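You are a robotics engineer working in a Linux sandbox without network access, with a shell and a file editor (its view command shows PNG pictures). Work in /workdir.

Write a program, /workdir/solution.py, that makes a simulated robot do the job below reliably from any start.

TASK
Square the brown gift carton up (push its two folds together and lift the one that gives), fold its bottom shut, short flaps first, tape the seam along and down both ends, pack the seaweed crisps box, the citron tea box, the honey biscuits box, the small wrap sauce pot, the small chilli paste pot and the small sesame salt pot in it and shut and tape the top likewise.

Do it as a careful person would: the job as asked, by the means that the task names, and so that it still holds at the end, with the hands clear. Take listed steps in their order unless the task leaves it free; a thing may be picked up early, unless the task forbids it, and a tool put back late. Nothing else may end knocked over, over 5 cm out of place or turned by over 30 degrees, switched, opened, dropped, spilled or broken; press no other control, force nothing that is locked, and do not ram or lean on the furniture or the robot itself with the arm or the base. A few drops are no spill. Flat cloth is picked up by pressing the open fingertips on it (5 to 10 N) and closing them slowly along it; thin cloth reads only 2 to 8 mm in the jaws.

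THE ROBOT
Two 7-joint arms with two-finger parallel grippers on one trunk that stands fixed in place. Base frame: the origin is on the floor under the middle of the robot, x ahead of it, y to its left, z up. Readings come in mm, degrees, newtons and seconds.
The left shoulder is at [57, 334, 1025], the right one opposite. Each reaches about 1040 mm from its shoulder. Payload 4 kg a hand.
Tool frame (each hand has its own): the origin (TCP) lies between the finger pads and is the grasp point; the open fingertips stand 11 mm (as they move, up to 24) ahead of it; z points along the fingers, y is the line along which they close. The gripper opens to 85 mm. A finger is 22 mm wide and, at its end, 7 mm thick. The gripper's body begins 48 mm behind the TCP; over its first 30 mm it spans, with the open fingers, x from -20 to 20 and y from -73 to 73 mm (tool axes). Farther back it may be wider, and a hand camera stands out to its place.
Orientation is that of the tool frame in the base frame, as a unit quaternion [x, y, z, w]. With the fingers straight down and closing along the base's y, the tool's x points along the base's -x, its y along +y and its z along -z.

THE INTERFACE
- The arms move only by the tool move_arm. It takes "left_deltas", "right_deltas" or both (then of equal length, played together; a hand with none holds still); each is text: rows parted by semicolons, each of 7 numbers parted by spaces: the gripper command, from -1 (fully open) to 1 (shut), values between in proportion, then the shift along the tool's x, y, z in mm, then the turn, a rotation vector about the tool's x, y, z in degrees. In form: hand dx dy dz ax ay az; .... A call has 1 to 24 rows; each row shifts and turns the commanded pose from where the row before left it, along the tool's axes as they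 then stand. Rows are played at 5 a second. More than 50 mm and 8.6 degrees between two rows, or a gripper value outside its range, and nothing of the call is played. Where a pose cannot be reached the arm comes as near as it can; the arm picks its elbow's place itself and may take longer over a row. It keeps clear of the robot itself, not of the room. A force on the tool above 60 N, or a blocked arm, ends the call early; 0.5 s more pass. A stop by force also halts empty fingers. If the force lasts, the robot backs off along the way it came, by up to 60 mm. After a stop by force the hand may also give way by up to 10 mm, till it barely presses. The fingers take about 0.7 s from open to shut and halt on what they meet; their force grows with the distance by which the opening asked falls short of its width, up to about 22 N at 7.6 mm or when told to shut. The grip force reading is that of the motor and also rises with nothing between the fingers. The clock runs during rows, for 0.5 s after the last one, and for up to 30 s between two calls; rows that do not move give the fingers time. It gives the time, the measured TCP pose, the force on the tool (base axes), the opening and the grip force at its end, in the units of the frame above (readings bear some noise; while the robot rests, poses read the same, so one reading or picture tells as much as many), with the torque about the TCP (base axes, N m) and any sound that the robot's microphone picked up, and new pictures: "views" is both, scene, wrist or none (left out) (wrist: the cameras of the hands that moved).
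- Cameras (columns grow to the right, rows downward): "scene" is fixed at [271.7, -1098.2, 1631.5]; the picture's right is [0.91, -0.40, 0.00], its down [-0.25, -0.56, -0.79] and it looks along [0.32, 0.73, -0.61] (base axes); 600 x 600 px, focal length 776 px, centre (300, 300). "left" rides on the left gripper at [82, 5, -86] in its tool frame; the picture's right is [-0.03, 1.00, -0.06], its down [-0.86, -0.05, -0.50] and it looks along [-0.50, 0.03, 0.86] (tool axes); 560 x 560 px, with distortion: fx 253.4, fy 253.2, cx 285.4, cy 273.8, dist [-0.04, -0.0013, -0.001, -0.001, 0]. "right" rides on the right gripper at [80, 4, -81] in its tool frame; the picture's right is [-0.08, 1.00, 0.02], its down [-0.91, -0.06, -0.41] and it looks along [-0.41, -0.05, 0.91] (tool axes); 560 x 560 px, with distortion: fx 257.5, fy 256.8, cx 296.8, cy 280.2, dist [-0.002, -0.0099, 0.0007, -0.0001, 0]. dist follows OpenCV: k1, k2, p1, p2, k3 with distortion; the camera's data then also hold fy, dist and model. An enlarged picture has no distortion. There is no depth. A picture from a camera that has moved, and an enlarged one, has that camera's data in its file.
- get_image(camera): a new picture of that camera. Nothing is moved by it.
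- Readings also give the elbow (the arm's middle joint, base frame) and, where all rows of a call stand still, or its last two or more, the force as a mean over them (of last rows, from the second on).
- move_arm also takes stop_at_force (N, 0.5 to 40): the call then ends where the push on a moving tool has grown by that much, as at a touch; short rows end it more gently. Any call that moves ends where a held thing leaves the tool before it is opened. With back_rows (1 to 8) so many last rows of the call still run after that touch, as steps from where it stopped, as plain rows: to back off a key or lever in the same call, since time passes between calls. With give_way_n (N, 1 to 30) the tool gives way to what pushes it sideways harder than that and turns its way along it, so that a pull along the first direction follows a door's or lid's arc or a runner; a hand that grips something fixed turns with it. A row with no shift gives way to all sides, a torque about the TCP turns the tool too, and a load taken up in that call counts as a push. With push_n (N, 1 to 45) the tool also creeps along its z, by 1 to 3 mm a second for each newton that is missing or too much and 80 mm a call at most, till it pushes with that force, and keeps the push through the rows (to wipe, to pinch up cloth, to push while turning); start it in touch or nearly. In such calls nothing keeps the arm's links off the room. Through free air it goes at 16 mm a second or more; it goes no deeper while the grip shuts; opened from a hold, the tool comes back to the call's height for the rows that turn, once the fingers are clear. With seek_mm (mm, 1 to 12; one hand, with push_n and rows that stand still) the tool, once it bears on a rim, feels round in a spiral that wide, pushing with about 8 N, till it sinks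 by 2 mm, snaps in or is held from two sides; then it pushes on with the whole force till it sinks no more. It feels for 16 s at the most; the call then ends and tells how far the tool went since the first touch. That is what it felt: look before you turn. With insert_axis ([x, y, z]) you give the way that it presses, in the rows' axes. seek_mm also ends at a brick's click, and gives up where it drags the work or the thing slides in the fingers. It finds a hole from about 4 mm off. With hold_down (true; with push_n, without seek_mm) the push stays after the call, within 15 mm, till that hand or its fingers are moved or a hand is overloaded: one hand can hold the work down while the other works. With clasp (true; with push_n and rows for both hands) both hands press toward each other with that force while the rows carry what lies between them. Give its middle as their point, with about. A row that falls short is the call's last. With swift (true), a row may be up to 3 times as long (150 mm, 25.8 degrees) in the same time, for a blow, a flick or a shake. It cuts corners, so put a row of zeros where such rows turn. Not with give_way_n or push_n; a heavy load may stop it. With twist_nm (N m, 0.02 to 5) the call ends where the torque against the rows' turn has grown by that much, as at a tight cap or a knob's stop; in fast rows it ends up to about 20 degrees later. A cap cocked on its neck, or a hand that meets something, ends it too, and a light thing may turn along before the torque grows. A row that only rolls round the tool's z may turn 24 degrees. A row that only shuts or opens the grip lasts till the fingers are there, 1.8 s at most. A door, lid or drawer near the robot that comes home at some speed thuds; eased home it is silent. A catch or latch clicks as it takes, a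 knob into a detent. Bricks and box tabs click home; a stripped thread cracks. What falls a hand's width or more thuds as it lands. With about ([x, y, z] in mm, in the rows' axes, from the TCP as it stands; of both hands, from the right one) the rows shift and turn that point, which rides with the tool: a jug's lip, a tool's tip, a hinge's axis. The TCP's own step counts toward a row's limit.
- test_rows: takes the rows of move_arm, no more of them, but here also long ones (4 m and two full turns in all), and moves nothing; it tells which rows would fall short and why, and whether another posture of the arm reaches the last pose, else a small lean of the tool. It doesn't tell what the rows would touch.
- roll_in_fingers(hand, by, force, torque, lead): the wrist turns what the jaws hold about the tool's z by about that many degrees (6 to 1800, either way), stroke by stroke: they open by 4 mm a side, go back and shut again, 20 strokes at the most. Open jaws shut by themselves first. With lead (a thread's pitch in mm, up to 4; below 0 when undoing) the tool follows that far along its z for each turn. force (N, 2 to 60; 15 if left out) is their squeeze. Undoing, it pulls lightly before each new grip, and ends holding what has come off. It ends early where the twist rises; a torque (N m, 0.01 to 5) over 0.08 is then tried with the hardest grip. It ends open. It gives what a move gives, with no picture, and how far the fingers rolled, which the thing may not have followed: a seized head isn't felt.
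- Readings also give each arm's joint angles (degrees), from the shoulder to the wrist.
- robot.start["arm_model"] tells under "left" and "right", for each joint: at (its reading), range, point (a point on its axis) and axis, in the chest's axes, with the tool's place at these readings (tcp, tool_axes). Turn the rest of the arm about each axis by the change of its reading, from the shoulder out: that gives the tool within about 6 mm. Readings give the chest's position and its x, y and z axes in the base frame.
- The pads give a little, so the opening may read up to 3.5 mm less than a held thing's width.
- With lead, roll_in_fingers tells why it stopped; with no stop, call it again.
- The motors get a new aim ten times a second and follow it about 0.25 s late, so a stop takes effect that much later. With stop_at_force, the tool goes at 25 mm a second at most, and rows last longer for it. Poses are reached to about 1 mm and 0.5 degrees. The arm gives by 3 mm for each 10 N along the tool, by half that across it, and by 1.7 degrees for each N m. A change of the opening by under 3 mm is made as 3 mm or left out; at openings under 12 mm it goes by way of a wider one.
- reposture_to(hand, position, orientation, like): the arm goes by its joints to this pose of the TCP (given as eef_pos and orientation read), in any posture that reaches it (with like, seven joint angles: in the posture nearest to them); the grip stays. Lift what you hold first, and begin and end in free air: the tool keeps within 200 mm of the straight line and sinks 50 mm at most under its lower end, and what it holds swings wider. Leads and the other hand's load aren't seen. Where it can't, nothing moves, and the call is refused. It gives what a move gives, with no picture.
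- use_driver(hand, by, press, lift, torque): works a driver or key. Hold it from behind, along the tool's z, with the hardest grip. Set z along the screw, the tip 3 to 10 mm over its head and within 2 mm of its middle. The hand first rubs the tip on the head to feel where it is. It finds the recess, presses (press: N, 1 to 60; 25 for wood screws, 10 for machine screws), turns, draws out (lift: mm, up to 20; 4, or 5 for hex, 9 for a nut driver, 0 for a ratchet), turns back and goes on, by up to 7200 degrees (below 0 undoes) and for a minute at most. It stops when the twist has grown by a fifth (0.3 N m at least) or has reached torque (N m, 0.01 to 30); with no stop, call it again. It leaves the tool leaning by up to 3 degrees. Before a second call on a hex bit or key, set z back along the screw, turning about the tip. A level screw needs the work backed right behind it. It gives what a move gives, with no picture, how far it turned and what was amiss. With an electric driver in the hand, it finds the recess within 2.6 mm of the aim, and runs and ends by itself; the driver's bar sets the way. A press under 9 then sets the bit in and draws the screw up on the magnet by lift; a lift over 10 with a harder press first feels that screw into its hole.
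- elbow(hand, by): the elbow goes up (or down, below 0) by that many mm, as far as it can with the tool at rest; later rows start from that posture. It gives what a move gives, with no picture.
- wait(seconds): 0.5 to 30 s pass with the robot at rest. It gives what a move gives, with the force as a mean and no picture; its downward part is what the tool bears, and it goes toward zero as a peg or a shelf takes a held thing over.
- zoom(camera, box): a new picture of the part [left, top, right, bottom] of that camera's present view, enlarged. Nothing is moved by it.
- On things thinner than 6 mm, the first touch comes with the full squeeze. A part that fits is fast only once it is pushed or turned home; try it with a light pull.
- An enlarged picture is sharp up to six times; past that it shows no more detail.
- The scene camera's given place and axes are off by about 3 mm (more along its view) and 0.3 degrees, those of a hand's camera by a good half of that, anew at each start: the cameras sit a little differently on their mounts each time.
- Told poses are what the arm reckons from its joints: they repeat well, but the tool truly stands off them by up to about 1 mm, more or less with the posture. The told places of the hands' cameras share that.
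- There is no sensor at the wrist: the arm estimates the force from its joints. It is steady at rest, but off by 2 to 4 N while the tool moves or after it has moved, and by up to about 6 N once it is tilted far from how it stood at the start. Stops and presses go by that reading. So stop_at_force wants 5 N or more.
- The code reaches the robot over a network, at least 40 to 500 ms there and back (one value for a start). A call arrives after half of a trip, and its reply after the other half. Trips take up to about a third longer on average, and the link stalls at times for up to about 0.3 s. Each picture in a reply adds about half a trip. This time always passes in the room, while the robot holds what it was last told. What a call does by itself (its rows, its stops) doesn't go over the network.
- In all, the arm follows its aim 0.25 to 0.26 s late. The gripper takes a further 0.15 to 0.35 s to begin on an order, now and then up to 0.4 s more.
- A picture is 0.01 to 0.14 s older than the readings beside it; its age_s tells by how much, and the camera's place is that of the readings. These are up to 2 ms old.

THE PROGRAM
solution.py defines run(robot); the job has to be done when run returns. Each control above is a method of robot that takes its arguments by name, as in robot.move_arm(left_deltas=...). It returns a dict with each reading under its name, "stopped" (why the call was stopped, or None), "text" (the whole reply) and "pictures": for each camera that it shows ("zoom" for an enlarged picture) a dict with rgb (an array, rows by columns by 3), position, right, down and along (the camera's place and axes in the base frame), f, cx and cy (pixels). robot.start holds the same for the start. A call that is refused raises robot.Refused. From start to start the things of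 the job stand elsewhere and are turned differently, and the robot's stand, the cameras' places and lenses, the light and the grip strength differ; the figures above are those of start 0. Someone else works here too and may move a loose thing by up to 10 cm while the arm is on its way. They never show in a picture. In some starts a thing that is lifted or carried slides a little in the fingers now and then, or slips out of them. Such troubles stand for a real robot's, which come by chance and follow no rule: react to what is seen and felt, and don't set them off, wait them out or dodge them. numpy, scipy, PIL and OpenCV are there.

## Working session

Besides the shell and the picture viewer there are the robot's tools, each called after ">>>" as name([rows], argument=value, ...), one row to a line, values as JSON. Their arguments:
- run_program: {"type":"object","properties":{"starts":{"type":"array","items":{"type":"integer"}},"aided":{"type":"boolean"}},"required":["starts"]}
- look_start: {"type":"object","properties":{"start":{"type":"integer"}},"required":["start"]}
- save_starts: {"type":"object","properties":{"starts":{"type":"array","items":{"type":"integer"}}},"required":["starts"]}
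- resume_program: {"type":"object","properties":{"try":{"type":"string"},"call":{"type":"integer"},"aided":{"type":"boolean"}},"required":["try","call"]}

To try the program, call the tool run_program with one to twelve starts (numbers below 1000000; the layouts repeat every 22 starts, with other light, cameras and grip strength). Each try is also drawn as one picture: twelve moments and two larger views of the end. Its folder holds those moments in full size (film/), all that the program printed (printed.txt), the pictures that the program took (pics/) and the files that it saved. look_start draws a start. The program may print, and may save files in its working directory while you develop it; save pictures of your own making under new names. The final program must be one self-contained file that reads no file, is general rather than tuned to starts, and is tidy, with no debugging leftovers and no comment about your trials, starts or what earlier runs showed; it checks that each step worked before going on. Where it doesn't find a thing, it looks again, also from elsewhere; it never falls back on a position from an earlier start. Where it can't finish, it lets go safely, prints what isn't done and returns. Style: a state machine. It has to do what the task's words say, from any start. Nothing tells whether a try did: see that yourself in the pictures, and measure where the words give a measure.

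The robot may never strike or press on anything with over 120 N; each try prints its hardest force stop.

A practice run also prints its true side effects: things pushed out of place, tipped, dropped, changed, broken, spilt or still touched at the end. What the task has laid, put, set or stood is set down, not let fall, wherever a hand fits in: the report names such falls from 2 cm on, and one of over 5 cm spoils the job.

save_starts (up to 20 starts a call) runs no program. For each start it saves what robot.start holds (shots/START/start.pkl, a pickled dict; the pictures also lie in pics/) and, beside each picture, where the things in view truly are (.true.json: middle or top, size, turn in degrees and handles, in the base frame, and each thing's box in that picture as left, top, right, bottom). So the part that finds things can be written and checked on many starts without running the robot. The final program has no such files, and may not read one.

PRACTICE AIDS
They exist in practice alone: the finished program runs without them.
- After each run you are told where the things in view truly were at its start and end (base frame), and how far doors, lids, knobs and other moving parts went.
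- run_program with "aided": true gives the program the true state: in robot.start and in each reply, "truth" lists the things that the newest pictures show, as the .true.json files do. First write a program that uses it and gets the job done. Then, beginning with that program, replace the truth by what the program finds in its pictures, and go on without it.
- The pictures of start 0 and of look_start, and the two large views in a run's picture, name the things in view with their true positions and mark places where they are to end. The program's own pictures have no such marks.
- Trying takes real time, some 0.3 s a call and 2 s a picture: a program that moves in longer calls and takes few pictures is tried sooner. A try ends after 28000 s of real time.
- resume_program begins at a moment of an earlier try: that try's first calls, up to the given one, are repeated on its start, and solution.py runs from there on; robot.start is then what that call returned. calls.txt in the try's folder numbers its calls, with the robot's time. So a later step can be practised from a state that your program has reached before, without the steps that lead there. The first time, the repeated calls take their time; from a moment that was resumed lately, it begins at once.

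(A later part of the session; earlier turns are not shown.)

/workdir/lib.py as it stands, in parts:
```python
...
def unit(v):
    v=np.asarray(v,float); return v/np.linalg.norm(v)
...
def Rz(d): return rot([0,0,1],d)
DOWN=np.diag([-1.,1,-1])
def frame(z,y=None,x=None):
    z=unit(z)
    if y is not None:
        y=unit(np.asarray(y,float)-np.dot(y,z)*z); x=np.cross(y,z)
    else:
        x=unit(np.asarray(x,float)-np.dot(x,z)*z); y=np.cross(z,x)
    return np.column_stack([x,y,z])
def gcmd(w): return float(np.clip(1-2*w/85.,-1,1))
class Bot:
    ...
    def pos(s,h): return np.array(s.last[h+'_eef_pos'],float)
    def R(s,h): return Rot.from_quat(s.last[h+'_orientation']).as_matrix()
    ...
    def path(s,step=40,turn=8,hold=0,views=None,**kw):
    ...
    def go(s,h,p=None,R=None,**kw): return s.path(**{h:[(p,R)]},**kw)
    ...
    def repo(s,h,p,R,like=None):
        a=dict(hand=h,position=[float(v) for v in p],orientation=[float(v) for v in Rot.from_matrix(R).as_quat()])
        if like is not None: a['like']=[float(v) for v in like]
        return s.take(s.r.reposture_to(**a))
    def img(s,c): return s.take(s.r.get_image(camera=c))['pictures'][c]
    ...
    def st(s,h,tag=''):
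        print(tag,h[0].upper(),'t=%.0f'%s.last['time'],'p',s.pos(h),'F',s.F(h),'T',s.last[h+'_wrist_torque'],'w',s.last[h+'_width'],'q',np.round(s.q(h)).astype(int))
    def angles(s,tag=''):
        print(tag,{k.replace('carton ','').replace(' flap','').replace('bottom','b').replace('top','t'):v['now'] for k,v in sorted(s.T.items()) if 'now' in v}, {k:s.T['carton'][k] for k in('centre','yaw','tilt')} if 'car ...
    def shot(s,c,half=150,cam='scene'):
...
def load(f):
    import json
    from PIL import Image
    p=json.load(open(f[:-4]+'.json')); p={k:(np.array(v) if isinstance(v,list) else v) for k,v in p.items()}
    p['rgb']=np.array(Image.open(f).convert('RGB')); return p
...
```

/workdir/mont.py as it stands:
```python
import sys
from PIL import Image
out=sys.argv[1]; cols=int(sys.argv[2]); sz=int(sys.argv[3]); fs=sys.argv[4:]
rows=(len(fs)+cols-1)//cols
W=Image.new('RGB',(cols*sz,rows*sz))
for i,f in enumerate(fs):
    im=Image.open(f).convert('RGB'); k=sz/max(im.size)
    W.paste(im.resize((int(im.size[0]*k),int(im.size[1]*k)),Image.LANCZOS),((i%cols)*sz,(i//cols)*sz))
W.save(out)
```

View /workdir/v/a.png

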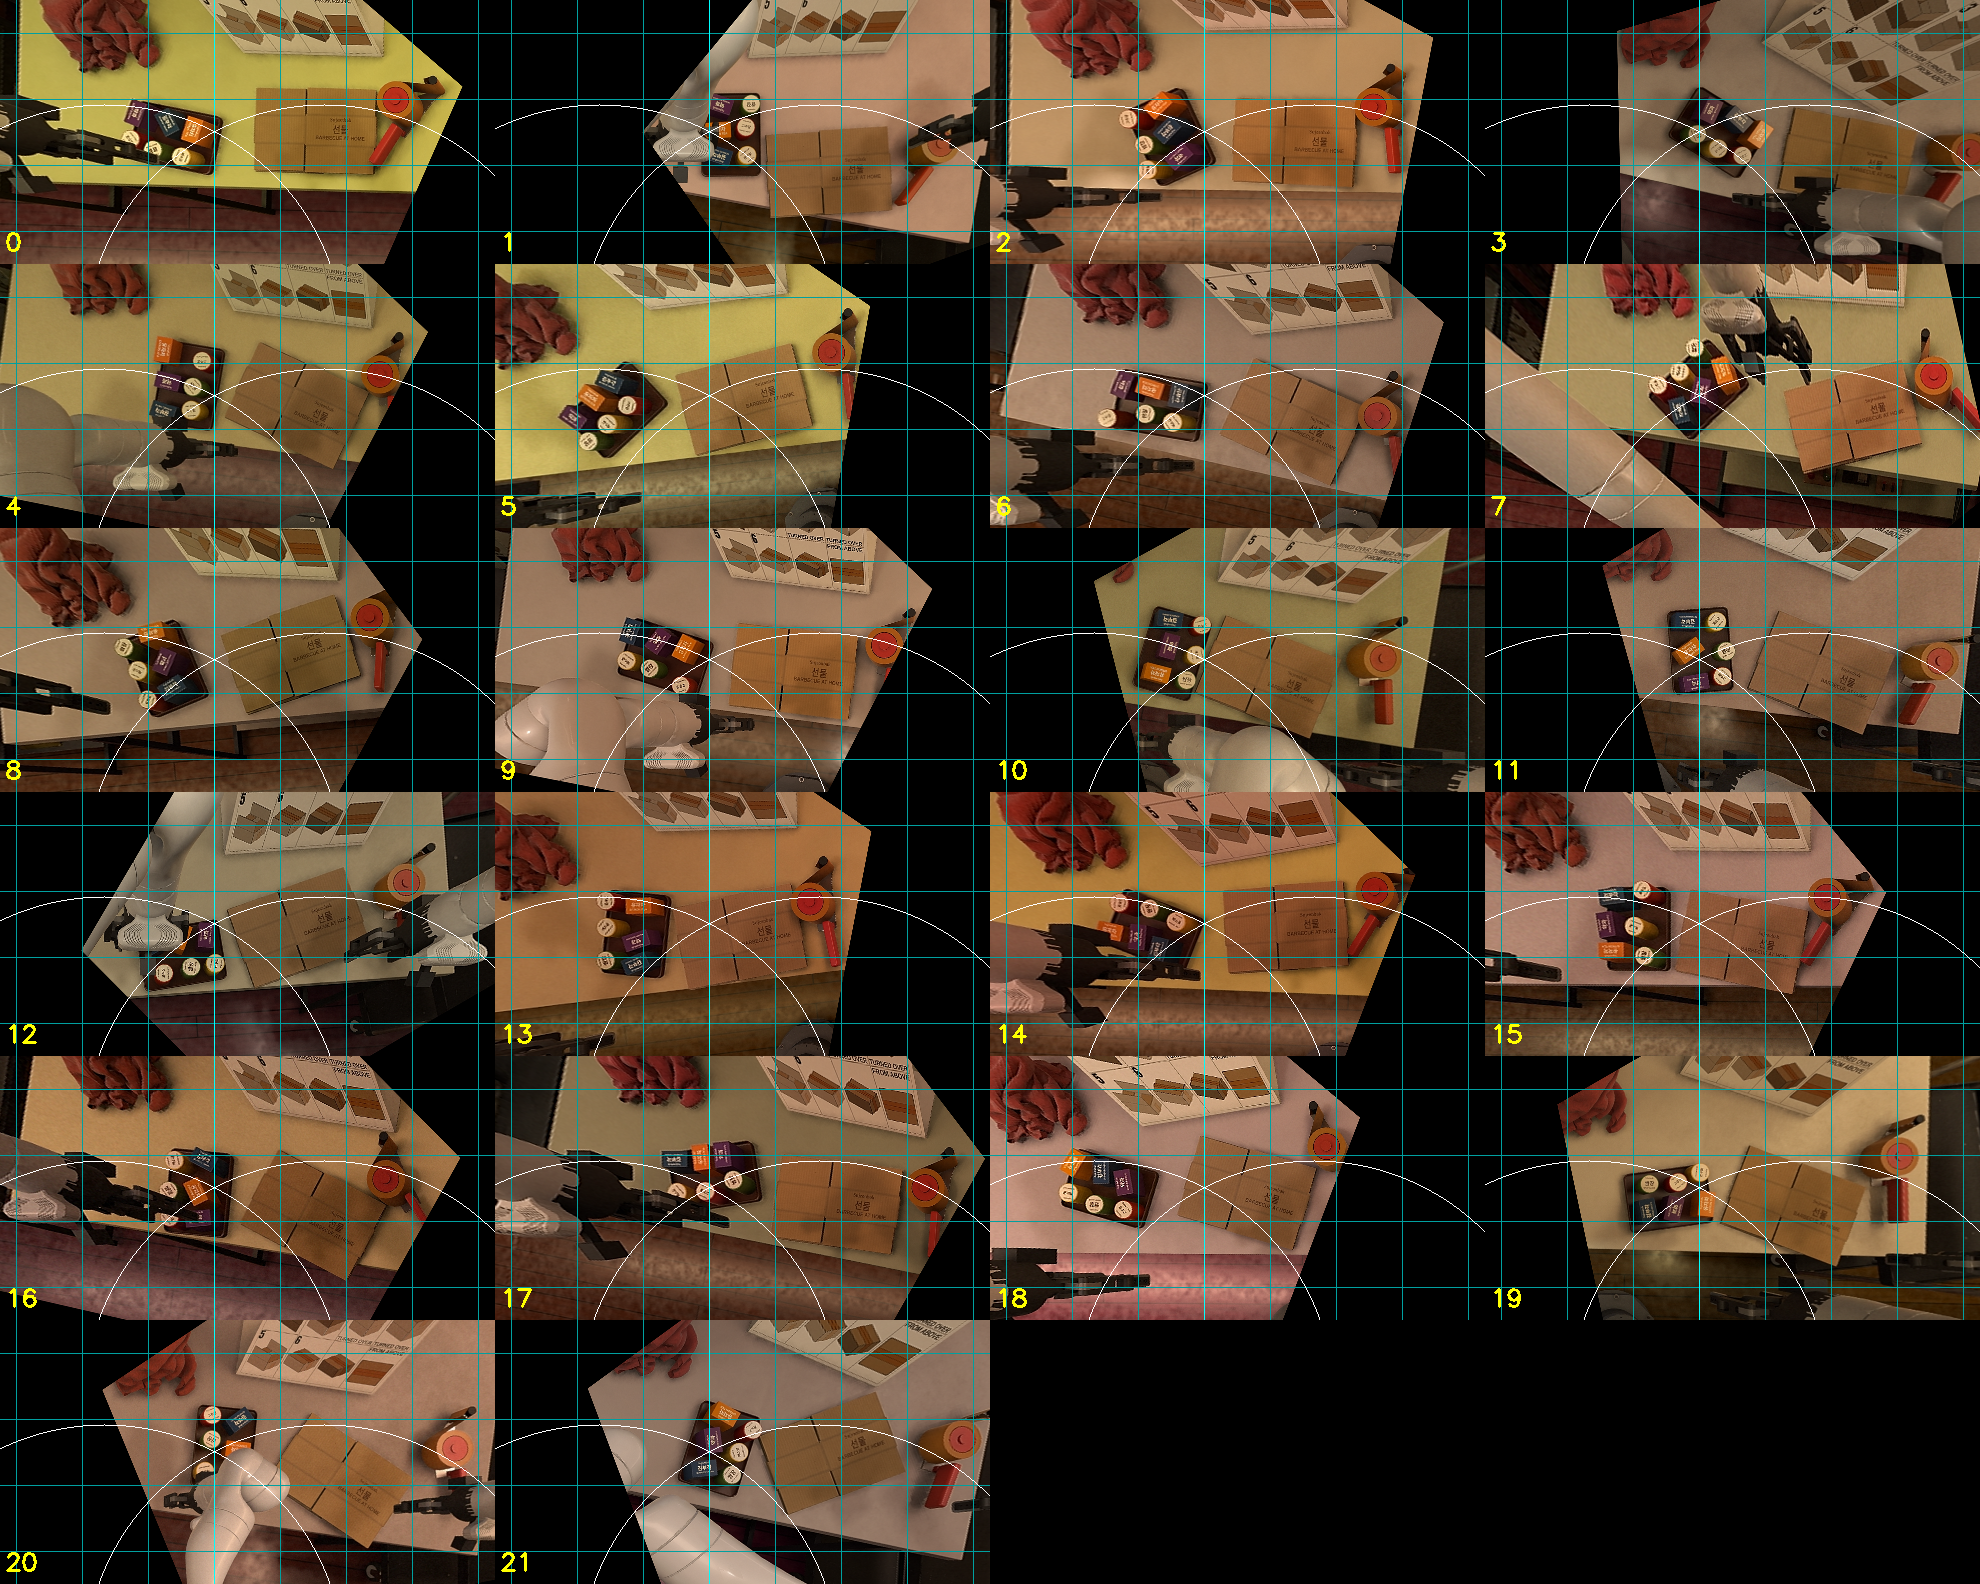

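```bash
cd /workdir && cat >> lib.py <<'E'
def tip(w): return 11+57.15*(np.sqrt(1-((w/2-5)/57.15)**2)-np.cos(np.radians(41)))
Z=np.array([0,0,1.])
def sind(a): return np.sin(np.radians(a))
def cosd(a): return np.cos(np.radians(a))
E
cat > solution.py <<'E'
import sys; sys.path.insert(0,'/workdir')
from lib import *
def run(robot):
    b=Bot(robot)
    C=b.T['carton']; zt=C['foot_top_z'][0]; c=np.array(C['centre']); c[2]=zt
    u=Rz(C['yaw'])@[1,0,0]; v=np.cross(Z,u)
    RL=frame(-Z*cosd(10)+u*sind(10),x=-u); RR=frame(-Z*cosd(10)-u*sind(10),x=u)
    b.grip={'left':gcmd(50),'right':gcmd(50)}
    t=tip(50)
    pl=lambda P:P-RL@[-11,0,t]; pr=lambda P:P-RR@[-11,0,t]
    L=c-107*u+5*Z; Rr=c+267*u+5*Z
    b.path(left=[(pl(L-8*u)+100*Z,RL)],right=[(pr(Rr+10*u)+100*Z,RR)])
    b.path(left=[(pl(L-8*u)+10*Z,RL)],right=[(pr(Rr+10*u)+10*Z,RR)],step=25)
    b.st('left');b.st('right')
    for h in ('left','right'):
        r=b.go(h,b.pos(h)-20*Z,stop_at_force=6,step=2); b.st(h,'touch'); print('tipz',(b.pos(h)+b.R(h)@[11,0,t])[2],zt)
        print(r['text'][-400:]) if h=='left' else 0
    h='right'
    for i in range(3): b.go(h,b.pos(h)-1.5*Z); b.st(h,'deeper')
    for i in range(2): b.go(h); b.st(h,'zero')
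    b.path(left=[(pl(L-8*u),RL)],right=[(pr(Rr+10*u),RR)]); b.st('left');b.st('right')
    b.go('left',pl(L+2*u),RL,step=4)
    b.go('right',pr(Rr-10*u),RR,step=2,stop_at_force=8); b.st('left');b.st('right')
    b.shot(c+80*u,250); b.img('scene'); b.angles('pushed')
    P=b.pos('right')+RR@[-11,0,t]; Lp=b.pos('left')+RL@[-11,0,t]; print('span',(P-Lp)@u)
    piv=P-160*u
    for a0,a1 in((0,10),(10,30),(30,60),(60,90)):
        b.path(right=[(pr(piv+160*(u*cosd(a)+Z*sind(a))-u*min(a/5,1)),RR) for a in np.linspace(a0,a1,9)[1:]])
        b.st('left');b.st('right');b.shot(c+50*u+50*Z,250); b.img('scene'); b.angles(a1)
    b.go('right',b.pos('right')+u*60+Z*30,step=10)
    for w in (1,5,20):
        robot.wait(seconds=w); b.img('scene'); b.angles('free')
    b.shot(c+50*u+50*Z,250)
E
```

```text
(no output)
```

>>> run_program(starts=[5], aided=true)

```text
start 5: the program ran to its end; ended at 59 s after 39 calls; force stops 0; side effects: none; picture: runs/005_start5/film.png
truly, at the start (base frame, mm): brown gift carton middle [667.0, -29.0, 733.0], turned -75.0 degrees; seaweed crisps box middle [733.0, 252.0, 753.0], turned -114.0 degrees; brown gift carton inside top [629.0, -39.0, 814.0], turned -75.0 degrees; citron tea box middle [689.0, 304.0, 753.0], turned -125.0 degrees; honey biscuits box middle [629.0, 355.0, 753.0], turned -125.0 degrees; small wrap sauce pot middle [563.0, 309.0, 753.0], turned 130.0 degrees; small chilli paste pot middle [667.0, 198.0, 753.0], turned 165.0 degrees; small sesame salt pot middle [613.0, 255.0, 753.0], turned 48.0 degrees; brown gift carton left bottom flap middle [581.0, -26.0, 739.0], turned to 0.0 degrees (shut 90.0, open 0.0); brown gift carton front bottom flap middle [584.0, -51.0, 733.0], turned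 to 0.0 degrees (shut 90.0, open 0.0); brown gift carton left wall middle [661.0, -5.0, 739.0], turned to 2.0 degrees (shut 90.0, open 0.0); brown gift carton back bottom flap middle [625.0, -206.0, 742.0], turned to 0.0 degrees (shut 90.0, open 0.0); goods tray middle [657.0, 274.0, 737.0], turned -137.0 degrees; brown gift carton right bottom flap middle [635.0, -229.0, 736.0], turned to -0.0 degrees (shut 90.0, open 0.0); brown gift carton back wall middle [708.0, -184.0, 742.0], turned to 178.0 degrees (shut 90.0, open 0.0); brown gift carton left top flap middle [741.0, 16.0, 739.0], turned to 0.0 degrees (shut 90.0, open 0.0)
truly, at the end (base frame, mm): brown gift carton middle [667.0, -29.0, 733.0], turned -75.0 degrees; seaweed crisps box middle [733.0, 252.0, 753.0], turned -114.0 degrees; citron tea box middle [689.0, 304.0, 753.0], turned -125.0 degrees; honey biscuits box middle [629.0, 355.0, 753.0], turned -125.0 degrees; small wrap sauce pot middle [563.0, 309.0, 753.0], turned 130.0 degrees; small chilli paste pot middle [667.0, 198.0, 753.0], turned 165.0 degrees; small sesame salt pot middle [613.0, 255.0, 753.0], turned 48.0 degrees; brown gift carton left wall middle [661.0, -5.0, 739.0], turned to 2.0 degrees (shut 90.0, open 0.0); brown gift carton left bottom flap middle [581.0, -26.0, 739.0], turned to 0.0 degrees (shut 90.0, open 0.0); brown gift carton left top flap middle [741.0, 16.0, 739.0], turned to 0.0 degrees (shut 90.0, open 0.0); brown gift carton back bottom flap middle [625.0, -206.0, 742.0], turned to 0.0 degrees (shut 90.0, open 0.0); brown gift carton right bottom flap middle [635.0, -229.0, 736.0], turned to -0.0 degrees (shut 90.0, open 0.0); brown gift carton front bottom flap middle [584.0, -51.0, 733.0], turned to 0.0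 degrees (shut 90.0, open 0.0); brown gift carton front top flap middle [751.0, -7.0, 733.0], turned to 0.0 degrees (shut 90.0, open 0.0); brown gift carton back wall middle [708.0, -184.0, 742.0], turned to 178.0 degrees (shut 90.0, open 0.0); brown gift carton right wall middle [714.0, -208.0, 736.0], turned to 2.0 degrees (shut 90.0, open 0.0)
truly, parts that move: brown gift carton left bottom flap turns from 90 (shut) to 0 (open) degrees: 0 at the start, 0 to 0 on the way, 0 at the end; brown gift carton front bottom flap turns from 90 (shut) to 0 (open) degrees: 0 at the start, 0 to 0 on the way, 0 at the end; brown gift carton left wall turns from 90 (shut) to 0 (open) degrees: 2 at the start, 2 to 2 on the way, 2 at the end; brown gift carton back bottom flap turns from 90 (shut) to 0 (open) degrees: 0 at the start, 0 to 0 on the way, 0 at the end; brown gift carton right bottom flap turns from 90 (shut) to 0 (open) degrees: -0 at the start, -0 to -0 on the way, -0 at the end; brown gift carton back wall turns from 90 (shut) to 0 (open) degrees: 178 at the start, 178 to 178 on the way, 178 at the end; brown gift carton left top flap turns from 90 (shut) to 0 (open) degrees: 0 at the start, 0 to 0 on the way, 0 at the end; brown gift carton right wall turns from 90 (shut) to 0 (open) degrees: 2 at the start, 2 to 2 on the way, 2 at the end
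 0.0, 'left wall': 2.0, 'right b': -0.0, 'right wall': 2.0} {'centre': [667.0, -29.0, 733.0], 'yaw': -75.0, 'tilt': 0}
  SHORT right 83.1 [ -16.9   88.9 -115.7   76.6   92.8  109.7  175.2]
 L t=28 p [636.2  86.4 755.3] F [-2.4 -1.   0.6] T [0.08, -0.29, -0.02] w 50.4 q [  25   57   13   73  -27   48 -106]
 R t=28 p [ 609.5 -193.6  871.2] F [ 0.1  1.2 -0.1] T [-0.13, -0.11, -0.08] w 50.4 q [ -17   89 -116   77   93  110  175]
30 {'back b': 0.0, 'back t': 0.0, 'back wall': 178.0, 'front b': 0.0, 'front t': 0.0, 'left b': 0.0, 'left t': 0.0, 'left wall': 2.0, 'right b': -0.0, 'right wall': 2.0} {'centre': [667.0, -29.0, 733.0], 'yaw': -75.0, 'tilt': 0}
  SHORT right 160.5 [ -16.9   88.9 -115.7   76.6   92.8  109.7  175.2]
 L t=29 p [636.2  86.4 755.3] F [-2.4 -1.   0.6] T [0.08, -0.28, -0.03] w 50.4 q [  25   57   13   73  -27   48 -106]
 R t=29 p [ 609.5 -193.6  871.2] F [ 0.1  1.1 -0.2] T [-0.11, -0.14, -0.07] w 50.4 q [ -17   89 -116   77   93  110  175]
60 {'back b': 0.0, 'back t': 0.0, 'back wall': 178.0, 'front b': 0.0, 'front t': 0.0, 'left b': 0.0, 'left t': 0.0, 'left wall': 2.0, 'right b': -0.0, 'right wall': 2.0} {'centre': [667.0, -29.0, 733.0], 'yaw': -75.0, 'tilt': 0}
  SHORT right 227.0 [ -16.9   88.9 -115.7   76.6   92.8  109.7  175.2]
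 L t=30 p [636.2  86.4 755.3] F [-2.5 -1.   0.5] T [0.08, -0.3, -0.02] w 50.4 q [  25   57   13   73  -27   48 -106]
 R t=30 p [ 609.5 -193.6  871.2] F [ 0.1  1.1 -0.2] T [-0.11, -0.13, -0.07] w 50.4 q [ -17   89 -116   77   93  110  175]
90 {'back b': 0.0, 'back t': 0.0, 'back wall': 178.0, 'front b': 0.0, 'front t': 0.0, 'left b': 0.0, 'left t': 0.0, 'left wall': 2.0, 'right b': -0.0, 'right wall': 2.0} {'centre': [667.0, -29.0, 733.0], 'yaw': -75.0, 'tilt': 0}
  SHORT right 64.9 [ -16.5   90.1 -118.1   76.7   94.7  111.6  175.5]
free {'back b': 0.0, 'back t': 0.0, 'back wall': 178.0, 'front b': 0.0, 'front t': 0.0, 'left b': 0.0, 'left t': 0.0, 'left wall': 2.0, 'right b': -0.0, 'right wall': 2.0} {'centre': [667.0, -29.0, 733.0], 'yaw': -75.0, 'tilt': 0}
free {'back b': 0.0, 'back t': 0.0, 'back wall': 178.0, 'front b': 0.0, 'front t': 0.0, 'left b': 0.0, 'left t': 0.0, 'left wall': 2.0, 'right b': -0.0, 'right wall': 2.0} {'centre': [667.0, -29.0, 733.0], 'yaw': -75.0, 'tilt': 0}
free {'back b': 0.0, 'back t': 0.0, 'back wall': 178.0, 'front b': 0.0, 'front t': 0.0, 'left b': 0.0, 'left t': 0.0, 'left wall': 2.0, 'right b': -0.0, 'right wall': 2.0} {'centre': [667.0, -29.0, 733.0], 'yaw': -75.0, 'tilt': 0}
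```

```bash
cd /workdir && head -c 2500 runs/005_start5/printed.txt; cat >> lib.py <<'E'
class Chain:
    def __init__(s,m,chest):
        s.at=np.radians(m['at']); s.lo,s.hi=np.radians(m['range']).T
        s.pt=np.array(m['point'])+chest; s.ax=np.array([unit(a) for a in m['axis']]); s.tcp=np.array(m['tcp'])+chest
        U,_,V=np.linalg.svd(np.array(m['tool_axes']).T); s.R0=U@V
        s.K=np.array([np.cross(np.eye(3),a) for a in s.ax]); s.K2=s.K@s.K
    def fk(s,q):
        d=np.atleast_2d(q)-s.at; n=len(d)
        E=np.eye(3)+np.sin(d)[...,None,None]*s.K+(1-np.cos(d))[...,None,None]*s.K2
        R=np.tile(np.eye(3),(n,1,1)); t=np.zeros((n,3)); P=np.empty((n,7,3)); A=np.empty((n,7,3))
        for i in range(7):
            P[:,i]=R@s.pt[i]+t; A[:,i]=R@s.ax[i]; R=R@E[:,i]; t=P[:,i]-R@s.pt[i]
        return R@s.tcp+t,R@s.R0,P,A
    def solve(s,q,p,R,n=30):
        q=np.atleast_2d(q).copy()
        for k in range(n+1):
            x,Q,P,A=s.fk(q)
            e=np.hstack([(p-x)/300,Rot.from_matrix(R@Q.transpose(0,2,1)).as_rotvec()]); err=np.linalg.norm(e,axis=1)
            if k==n or err.max()<1e-3: break
            J=np.concatenate([np.cross(A,x[:,None]-P)/300,A],2)
            dq=(J@np.linalg.solve(J.transpose(0,2,1)@J+2e-3*np.eye(6),e[...,None]))[...,0]
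            q+=dq*np.minimum(1,.5/(np.abs(dq).max(1,keepdims=True)+1e-9))
        return q,err*300
    def merit(s,q,err,zt):
        _,_,P,_=s.fk(q); m=np.degrees(np.minimum(q-s.lo,s.hi-q)); m[:,3]=np.minimum(m[:,3],np.degrees(q[:,3])-15)
        m=np.minimum(m.min(1),np.degrees(np.abs(q[:,5]))+5)
        m=np.minimum(m,(P[:,3,2]-zt-150)/5)
        return np.where(err<3,np.minimum(m,30),-50-err)+(P[:,3,2]-1400)/40
    def plan(s,poses,zt=737,now=None,n=120,top=1):
        q=np.random.default_rng(0).uniform([-1.5,.2,-1.8,.5,-3,-2,-3],[1.5,1.5,1.8,2.2,3,2,3],(n,7))
        if now is not None: q[0]=np.radians(now)
        q,err=s.solve(q,*poses[0],n=50); q=(q+np.pi)%(2*np.pi)-np.pi
        m=s.merit(q,err,zt); k=np.argsort(-m)[:max(5,(m>-10).sum())]; q0=q=q[k]; m=m[k]
        for p,R in densify(poses,40,12):
            q,err=s.solve(q,p,R,n=5); m=np.minimum(m,s.merit(q,err,zt))
        c=m if now is None else m-np.abs(np.degrees(q0)-now).max(1)/40
        i=np.argmax(c); return np.degrees(q0[i]),m[i]
def densify(poses,step,turn):
    out=[]; p,R=poses[0]
    for p1,R1 in poses[1:]:
        rv=Rot.from_matrix(R.T@R1).as_rotvec()
        n=max(1,int(np.ceil(max(np.linalg.norm(p1-p)/step,np.degrees(np.linalg.norm(rv))/turn))))
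        for i in range(1,n+1): out.append((p+(p1-p)*i/n,R@Rot.from_rotvec(rv*i/n).as_matrix()))
        p,R=p1,R1
    return out
_m=pickle.load(open('/workdir/shots/0/start.pkl','rb'))
CH={h:Chain(_m['arm_model'][h],np.array([0,0,1024.9])) for h in('left','right')}
def ready(b,h,poses):
    q,m=CH[h].plan(poses,now=b.q(h)); print('plan',h,np.round(q),round(m))
    try: b.repo(h,*poses[0],like=q)
    except b.r.Refused as e: print('REFUSED',e); raise
E
python3 - <<'E'
import sys; sys.path.insert(0,'/workdir')
from lib import *
import time
print(CH['right'].fk(np.radians([-43.9, 49.6, 7.5, 57.7, -21.1, 78.1, -66.2]))[0],[529.5, -714.4, 905.8])
print(CH['right'].fk(np.radians([-16.9,88.9,-115.7,76.6,92.8,109.7,175.2]))[0],[ 609.5,-193.6,871.2])
for h in CH:
    x,R,P,A=CH[h].fk(np.zeros(7)); print(x,R,P,A)
t=time.time(); print(CH['right'].plan([(np.array([700,-300,850.]),DOWN),(np.array([700,-200,750.]),Rz(90)@DOWN)]),time.time()-t)
E
python3 - <<'E'
s=open('/workdir/solution.py').read()
s=s.replace("    b.path(left=[(pl(L-8*u)+100*Z,RL)],right=[(pr(Rr+10*u)+100*Z,RR)])\n","    ready(b,'left',[(pl(L-8*u)+150*Z,RL),(pl(L),RL)]); ready(b,'right',[(pr(Rr+10*u)+150*Z,RR),(pr(Rr),RR),(pr(Rr-160*u+160*Z),RR)])\n")
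open('/workdir/solution.py','w').write(s)
E
```

```text
  SHORT left 110.7 [  23.    40.    22.5   82.   -24.4   58.8 -118.7]
  SHORT right 192.0 [ -13.8   86.8 -119.9   73.3   93.4  114.1  175.5]
  SHORT left 137.5 [  23.4   42.1   21.3   81.5  -24.8   56.8 -116.9]
  SHORT right 233.4 [ -13.9   86.8 -119.9   73.5   93.3  114.   175.3]
 L t=4 p [609.1 184.4 867.8] F [-2.2  0.8  0.5] T [-0.09, -0.28, -0.08] w 50.4 q [  23   42   21   82  -25   57 -117]
 R t=4 p [ 608.4 -182.1  906.6] F [2.4 0.  0.5] T [0.12, 0.2, 0.0] w 50.4 q [ -14   87 -120   74   93  114  175]
touch L t=7 p [608.4 184.9 847.7] F [-1.7  0.3  1.7] T [-0.08, -0.16, -0.05] w 50.4 q [  23   43   21   83  -26   54 -116]
tipz 825.0348180743053 731.0
84, 0.041, 0.03]
right_wrist_force: [2.4, 0.0, 0.3]
right_wrist_torque: [0.12, 0.22, 0.0]
right_width: 50.4
right_gripper_force: 0.1
right_joint angles: [-13.9, 86.8, -119.9, 73.5, 93.3, 114.0, 175.3]
right_elbow: [464.2, -445.1, 1054.1]
left joints allow a turn about the tool's z of: [350.0, -80.0]
chest position: [0.1, -0.0, 1024.7]
chest axes: [[1.0, 0.0, 0.0], [0.0, 1.0, 0.0], [0.0, 0.0, 1.0]]
touch R t=9 p [ 608.5 -182.5  886.7] F [0.2 0.1 1.2] T [0.05, 0.02, 0.06] w 50.4 q [ -17   84 -110   75   86  105  175]
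tipz 864.4034003090756 731.0
deeper R t=10 p [ 608.7 -182.3  885.5] F [ 0.8 -0.3  1.5] T [0.11, 0.13, 0.07] w 50.4 q [ -17   84 -110   75   87  105  175]
deeper R t=11 p [ 608.5 -182.1  883.3] F [ 0.2 -0.5  0.8] T [0.08, 0.05, 0.08] w 50.4 q [ -17   84 -110   75   87  105  175]
deeper R t=12 p [ 608.5 -182.5  881.9] F [-0.2 -0.2  1.7] T [0.06, -0.05, 0.12] w 50.4 q [ -17   84 -110   75   87  105  175]
zero R t=12 p [ 608.5 -182.5  881.9] F [-0.1 -0.2  1.8] T [0.07, -0.05, 0.13] w 50.4 q [ -17   84 -110   75   87  105  175]
zero R t=13 p [ 608.5 -182.5  882. ] F [-0.1 -0.1  1.6] T [0.07, -0.02, 0.14] w 50.4 q [ -17   84 -110   75   87  105  175]
  SHORT left 97.9 [  23.6   46.1   18.6   82.1  -26.3   51.5 -113.1]
  SHORT right 223.2 [ -15.7   87.3 -115.2   75.3   91.6  109.5  175.2]
 L t=14 p [614.1 162.2 824.8] F [-1.3  1.2  0.3] T [-0.22, -0.19, -0.03] w 50.4 q [  24   46   19   82  -26   52 -113]
 R t=14 p [ 609.4 -183.2  881.1] F [-0.3 -0.1  0.7] T [0.09, -0.02, 0.1] w 50.4 q [ -16   87 -115   75   92  110  175]
  SHORT right 198.3 [ -16.9   88.9 -115.7   76.6   92.8  109.7  175.2]
 L t=26 p [636.2  86.4 755.3] F [-2.4 -0.9  0.5] T [0.07, -0.3, -0.03] w 50.4 q [  25   57   13   73  -27   48 -106]
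 R t=26 p [ 609.5 -193.6  871.2] F [ 0.1  1.1 -0.1] T [-0.1, -0.1, -0.07] w 50.4 q [ -17   89 -[[ 529.3 -715.   906.5]] [529.5, -714.4, 905.8]
[[ 609.3 -193.7  870.6]] [609.5, -193.6, 871.2]
[[  59.9  328.7 2069.5]] [[[-1. -0. -0.]
  [ 0. -1.  0.]
  [-0.  0.  1.]]] [[[  60.   330.   896.5]
  [  60.   335.3 1024.9]
  [  60.   341.8 1235.3]
  [  60.   335.4 1445.7]
  [  60.1  329.  1654.1]
  [  60.1  328.8 1760. ]
  [  60.   328.6 1927.5]]] [[[ 0.  0. -1.]
  [ 0.  1.  0.]
  [-0.  0.  1.]
  [ 0.  1. -0.]
  [-0.  0.  1.]
  [ 0.  1.  0.]
  [-0.  0.  1.]]]
[[  60.  -328.6 2069.5]] [[[-1.  0.  0.]
  [-0. -1.  0.]
  [ 0.  0.  1.]]] [[[  60.  -330.   896.5]
  [  60.  -335.3 1024.9]
  [  60.  -341.7 1235.3]
  [  60.  -335.4 1445.6]
  [  60.  -329.  1654.1]
  [  60.  -328.8 1760. ]
  [  60.  -328.6 1927.5]]] [[[ 0.  0.  1.]
  [-0.  1.  0.]
  [ 0.  0. -1.]
  [ 0.  1.  0.]
  [-0. -0. -1.]
  [ 0.  1. -0.]
  [-0. -0. -1.]]]
(array([ 23. ,  62.8,  56.5,  56.1, 131.4, -81.2,  21.4]), np.float64(24.562364253636662)) 0.018680334091186523
```

>>> run_program(starts=[5], aided=true)

```text
start 5: the program ran to its end; ended at 69 s after 35 calls; force stops 0; side effects: none; picture: runs/006_start5/film.png
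truly, at the start (base frame, mm): brown gift carton middle [667.0, -29.0, 733.0], turned -75.0 degrees; seaweed crisps box middle [733.0, 252.0, 753.0], turned -114.0 degrees; brown gift carton inside top [629.0, -39.0, 814.0], turned -75.0 degrees; citron tea box middle [689.0, 304.0, 753.0], turned -125.0 degrees; honey biscuits box middle [629.0, 355.0, 753.0], turned -125.0 degrees; small wrap sauce pot middle [563.0, 309.0, 753.0], turned 130.0 degrees; small chilli paste pot middle [667.0, 198.0, 753.0], turned 165.0 degrees; small sesame salt pot middle [613.0, 255.0, 753.0], turned 48.0 degrees; brown gift carton left bottom flap middle [581.0, -26.0, 739.0], turned to 0.0 degrees (shut 90.0, open 0.0); brown gift carton front bottom flap middle [584.0, -51.0, 733.0], turned to 0.0 degrees (shut 90.0, open 0.0); brown gift carton left wall middle [661.0, -5.0, 739.0], turned to 2.0 degrees (shut 90.0, open 0.0); brown gift carton back bottom flap middle [625.0, -206.0, 742.0], turned to 0.0 degrees (shut 90.0, open 0.0); goods tray middle [657.0, 274.0, 737.0], turned -137.0 degrees; brown gift carton right bottom flap middle [635.0, -229.0, 736.0], turned to -0.0 degrees (shut 90.0, open 0.0); brown gift carton back wall middle [708.0, -184.0, 742.0], turned to 178.0 degrees (shut 90.0, open 0.0); brown gift carton left top flap middle [741.0, 16.0, 739.0], turned to 0.0 degrees (shut 90.0, open 0.0)
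truly, at the end (base frame, mm): brown gift carton middle [659.0, 7.0, 733.0], turned -77.0 degrees; seaweed crisps box middle [736.0, 262.0, 753.0], turned -111.0 degrees; brown gift carton inside top [620.0, -2.0, 814.0], turned -77.0 degrees; citron tea box middle [689.0, 313.0, 753.0], turned -122.0 degrees; honey biscuits box middle [627.0, 361.0, 753.0], turned -123.0 degrees; small wrap sauce pot middle [563.0, 313.0, 753.0], turned 133.0 degrees; small chilli paste pot middle [671.0, 205.0, 753.0], turned 167.0 degrees; small sesame salt pot middle [615.0, 261.0, 753.0], turned 50.0 degrees; brown gift carton left wall middle [653.0, 31.0, 739.0], turned to 2.0 degrees (shut 90.0, open 0.0); brown gift carton left top flap middle [734.0, 49.0, 739.0], turned to 0.3 degrees (shut 90.0, open 0.0); brown gift carton left bottom flap middle [573.0, 13.0, 739.0], turned to 0.3 degrees (shut 90.0, open 0.0); brown gift carton front top flap middle [743.0, 26.0, 733.0], turned to 0.0 degrees (shut 90.0, open 0.0); brown gift carton front bottom flap middle [575.0, -13.0, 733.0], turned to 0.0 degrees (shut 90.0, open 0.0); goods tray middle [658.0, 282.0, 737.0], turned -134.0 degrees; brown gift carton right wall middle [700.0, -174.0, 736.0], turned to 2.0 degrees (shut 90.0, open 0.0); red tape gun middle [778.0, -404.0, 760.0], turned 7.0 degrees
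truly, parts that move: brown gift carton left bottom flap turns from 90 (shut) to 0 (open) degrees: 0 at the start, 0 to 0.3 on the way, 0.3 at the end; brown gift carton front bottom flap turns from 90 (shut) to 0 (open) degrees: 0 at the start, 0 to 0 on the way, 0 at the end; brown gift carton left wall turns from 90 (shut) to 0 (open) degrees: 2 at the start, 2 to 2.1 on the way, 2 at the end; brown gift carton back bottom flap turns from 90 (shut) to 0 (open) degrees: 0 at the start, 0 to 0 on the way, 0 at the end; brown gift carton right bottom flap turns from 90 (shut) to 0 (open) degrees: -0 at the start, -0 to -0 on the way, -0 at the end; brown gift carton back wall turns from 90 (shut) to 0 (open) degrees: 178 at the start, 177.9 to 178 on the way, 177.9 at the end; brown gift carton left top flap turns from 90 (shut) to 0 (open) degrees: 0 at the start, 0 to 0.3 on the way, 0.3 at the end; brown gift carton front top flap turns from 90 (shut) to 0 (open) degrees: 0 at the start, 0 to 0 on the way, 0 at the end
'centre': [666.0, -25.0, 740.0], 'yaw': -76.0, 'tilt': 4}
  SHORT right 7.2 [ 12.7  67.8  48.1  39.7 127.6 -88.7 121.1]
 L t=32 p [635.1  94.  754.4] F [-6.   9.1  4.3] T [0.23, -0.08, -0.27] w 50.7 q [  26   57   14   73  -27   49 -105]
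 R t=32 p [ 733.3 -281.4  836.7] F [  4.4 -11.9   1.2] T [-0.06, -0.21, -0.47] w 50.4 q [ 13  68  48  40 128 -89 121]
30 {'back b': 0.0, 'back t': 0.0, 'back wall': 178.0, 'front b': 0.0, 'front t': 0.0, 'left b': 0.0, 'left t': 0.0, 'left wall': 2.0, 'right b': -0.0, 'right t': -0.0, 'right wall': 2.0} {'centre': [665.0, -19.0, 756.0], 'yaw': -75.0, 'tilt': 13}
STOPPED stopped in row 8 (right hand): the arm was blocked; the commanded pose is now the measured one
 L t=35 p [633.7 107.3 753.7] F [-2.4  0.3  1.4] T [0.12, -0.2, -0.08] w 50.4 q [  25   57   15   73  -26   50 -104]
 R t=35 p [ 721.3 -247.1  903.9] F [ 2.7 -1.1  0. ] T [-0.06, 0.33, 0.06] w 50.4 q [ 18  62  50  40 130 -92 116]
60 {'back b': 0.0, 'back t': 0.0, 'back wall': 177.9, 'front b': 0.0, 'front t': 0.0, 'left b': 0.0, 'left t': 0.0, 'left wall': 2.1, 'right b': -0.0, 'right t': -0.0, 'right wall': 2.1} {'centre': [661.0, -1.0, 775.0], 'yaw': -76.0, 'tilt': 24}
STOPPED stopped in row 8 (right hand): the arm was blocked; the commanded pose is now the measured one
 L t=38 p [631.5 127.4 753.7] F [-2.3  0.7  1.9] T [-0.02, -0.15, -0.1] w 50.4 q [  24   57   16   73  -25   52 -103]
 R t=38 p [ 704.4 -217.3  925. ] F [-0.2  0.7 -0.5] T [-0.27, 0.05, 0.03] w 50.4 q [ 25  59  51  42 138 -91 109]
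90 {'back b': 0.0, 'back t': 0.0, 'back wall': 177.9, 'front b': 0.0, 'front t': 0.0, 'left b': 0.0, 'left t': 0.0, 'left wall': 2.1, 'right b': -0.0, 'right t': -0.0, 'right wall': 2.1} {'centre': [654.0, 20.0, 781.0], 'yaw': -78.0, 'tilt': 27}
free {'back b': 0.0, 'back t': 0.0, 'back wall': 177.9, 'front b': 0.0, 'front t': 0.0, 'left b': 0.3, 'left t': 0.3, 'left wall': 2.0, 'right b': -0.0, 'right t': -0.0, 'right wall': 2.0} {'centre': [659.0, 7.0, 733.0], 'yaw': -77.0, 'tilt': 0}
free {'back b': 0.0, 'back t': 0.0, 'back wall': 177.9, 'front b': 0.0, 'front t': 0.0, 'left b': 0.3, 'left t': 0.3, 'left wall': 2.0, 'right b': -0.0, 'right t': -0.0, 'right wall': 2.0} {'centre': [659.0, 7.0, 733.0], 'yaw': -77.0, 'tilt': 0}
free {'back b': 0.0, 'back t': 0.0, 'back wall': 177.9, 'front b': 0.0, 'front t': 0.0, 'left b': 0.3, 'left t': 0.3, 'left wall': 2.0, 'right b': -0.0, 'right t': -0.0, 'right wall': 2.0} {'centre': [659.0, 7.0, 733.0], 'yaw': -77.0, 'tilt': 0}
```

```bash
cd /workdir && grep -v "^right_\|^chest\|^left_" runs/006_start5/printed.txt | head -34 | cut -c1-170; python3 mont.py v/a.png 3 500 runs/006_start5/pics/*zoom*.png
```

```text
plan left [  26.   45.   17.   67.  -23.   66. -111.] 26
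plan right [   5.   67.   47.   24.  128. -100.  116.] 3
 L t=14 p [633.6  97.  765.3] F [-0.9  1.7 -1.1] T [-0.21, -0.21, -0.11] w 50.4 q [  25   55   14   74  -27   49 -105]
 R t=14 p [ 742.  -311.1  765.3] F [1.4 0.5 1.4] T [0.03, 0.12, 0.05] w 50.4 q [  9  74  47  38 126 -85 124]
STOPPED stopped in row 8 (left hand): the force on the tool changed by as much as was asked; the commanded pose now lies on the row's line, as far along as the tool got
touch L t=16 p [634.5  96.3 753.4] F [-3.1  0.2  2.7] T [0.01, -0.38, -0.06] w 50.4 q [  25   56   14   74  -27   48 -105]
tipz 730.4415233743578 731.0
 74.4, 47.0, 37.5, 125.7, -85.0, 124.0]
left joints allow a turn about the tool's z of: [340.0, -90.0]
stopped in row 8 (left hand): the force on the tool changed by as much as was asked; the commanded pose now lies on the row's line, as far along as the tool got
STOPPED stopped in row 9 (right hand): the force on the tool changed by as much as was asked; the commanded pose now lies on the row's line, as far along as the tool got
touch R t=19 p [ 742.6 -311.3  754.4] F [1.1 0.1 3. ] T [0.0, 0.0, -0.06] w 50.4 q [  9  75  47  38 126 -84 124]
tipz 731.378605001713 731.0
deeper R t=20 p [ 742.4 -311.3  754.2] F [ 2.  -0.4  4. ] T [0.0, -0.05, -0.05] w 50.4 q [  9  75  47  38 125 -84 125]
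deeper R t=21 p [ 742.8 -311.2  754.2] F [0.3 0.2 5.8] T [-0.05, 0.02, -0.06] w 50.4 q [  9  75  47  38 125 -84 124]
deeper R t=21 p [ 742.8 -311.2  754.2] F [ 0.8 -0.2  7.9] T [-0.1, 0.05, -0.06] w 50.4 q [  9  75  47  38 126 -84 124]
zero R t=22 p [ 742.8 -311.2  754.1] F [ 0.7 -0.2  8.1] T [-0.08, 0.05, -0.05] w 50.4 q [  9  75  47  38 126 -84 124]
zero R t=23 p [ 742.8 -311.2  754.1] F [ 0.8 -0.2  8.2] T [-0.08, 0.06, -0.06] w 50.4 q [  9  75  47  38 126 -84 124]
 L t=24 p [633.3  96.6 755.5] F [-1.4  0.6  0.4] T [-0.14, -0.23, -0.11] w 50.4 q [  25   56   14   75  -27   48 -105]
 R t=24 p [ 742.8 -311.2  754.2] F [ 1.2 -0.3  6.8] T [-0.05, 0.02, -0.05] w 50.4 q [  9  75  47  38 126 -84 124]
 L t=28 p [636.   88.2 754.7] F [-3.3  3.8  2. ] T [-0.04, -0.23, -0.13] w 50.4 q [  26   57   14   73  -27   49 -105]
 R t=28 p [ 737.6 -296.4  754.3] F [ 1.7 -4.4  3.8] T [-0.08, -0.3, -0.2] w 50.4 q [ 12  74  47  41 126 -82 124]
pushed {'back b': 0.0, 'back t': 0.0, 'back wall': 178.0, 'front b': 0.0, 'front t': 0.0, 'left b': 0.0, 'left t': 0.0, 'left wall': 2.0, 'right b': -0.0, 'right t': -0.0
span 368.69160304569095
 L t=30 p [635.5  90.  754.5] F [-4.3  6.5  2.6] T [-0.13, -0.09, -0.21] w 50.4 q [  26   57   14   73  -27   49 -105]
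 R t=30 p [ 735.8 -294.   779.7] F [ 3.1 -5.  -0.3] T [-0.15, -0.01, -0.37] w 50.4 q [ 12  72  47  40 126 -85 124]
10 {'back b': 0.0, 'back t': 0.0, 'back wall': 178.0, 'front b': 0.0, 'front t': 0.0, 'left b': 0.0, 'left t': 0.0, 'left wall': 2.0, 'right b': -0.0, 'right t': -0.0, 'r
  SHORT right 7.2 [ 12.7  67.8  48.1  39.7 127.6 -88.7 121.1]
 L t=32 p [635.1  94.  754.4] F [-6.   9.1  4.3] T [0.23, -0.08, -0.27] w 50.7 q [  26   57   14   73  -27   49 -105]
 R t=32 p [ 733.3 -281.4  836.7] F [  4.4 -11.9   1.2] T [-0.06, -0.21, -0.47] w 50.4 q [ 13  68  48  40 128 -89 121]
30 {'back b': 0.0, 'back t': 0.0, 'back wall': 178.0, 'front b': 0.0, 'front t': 0.0, 'left b': 0.0, 'left t': 0.0, 'left wall': 2.0, 'right b': -0.0, 'right t': -0.0, 'r
STOPPED stopped in row 8 (right hand): the arm was blocked; the commanded pose is now the measured one
 L t=35 p [633.7 107.3 753.7] F [-2.4  0.3  1.4] T [0.12, -0.2, -0.08] w 50.4 q [  25   57   15   73  -26   50 -104]
 R t=35 p [ 721.3 -247.1  903.9] F [ 2.7 -1.1  0. ] T [-0.06, 0.33, 0.06] w 50.4 q [ 18  62  50  40 130 -92 116]
```

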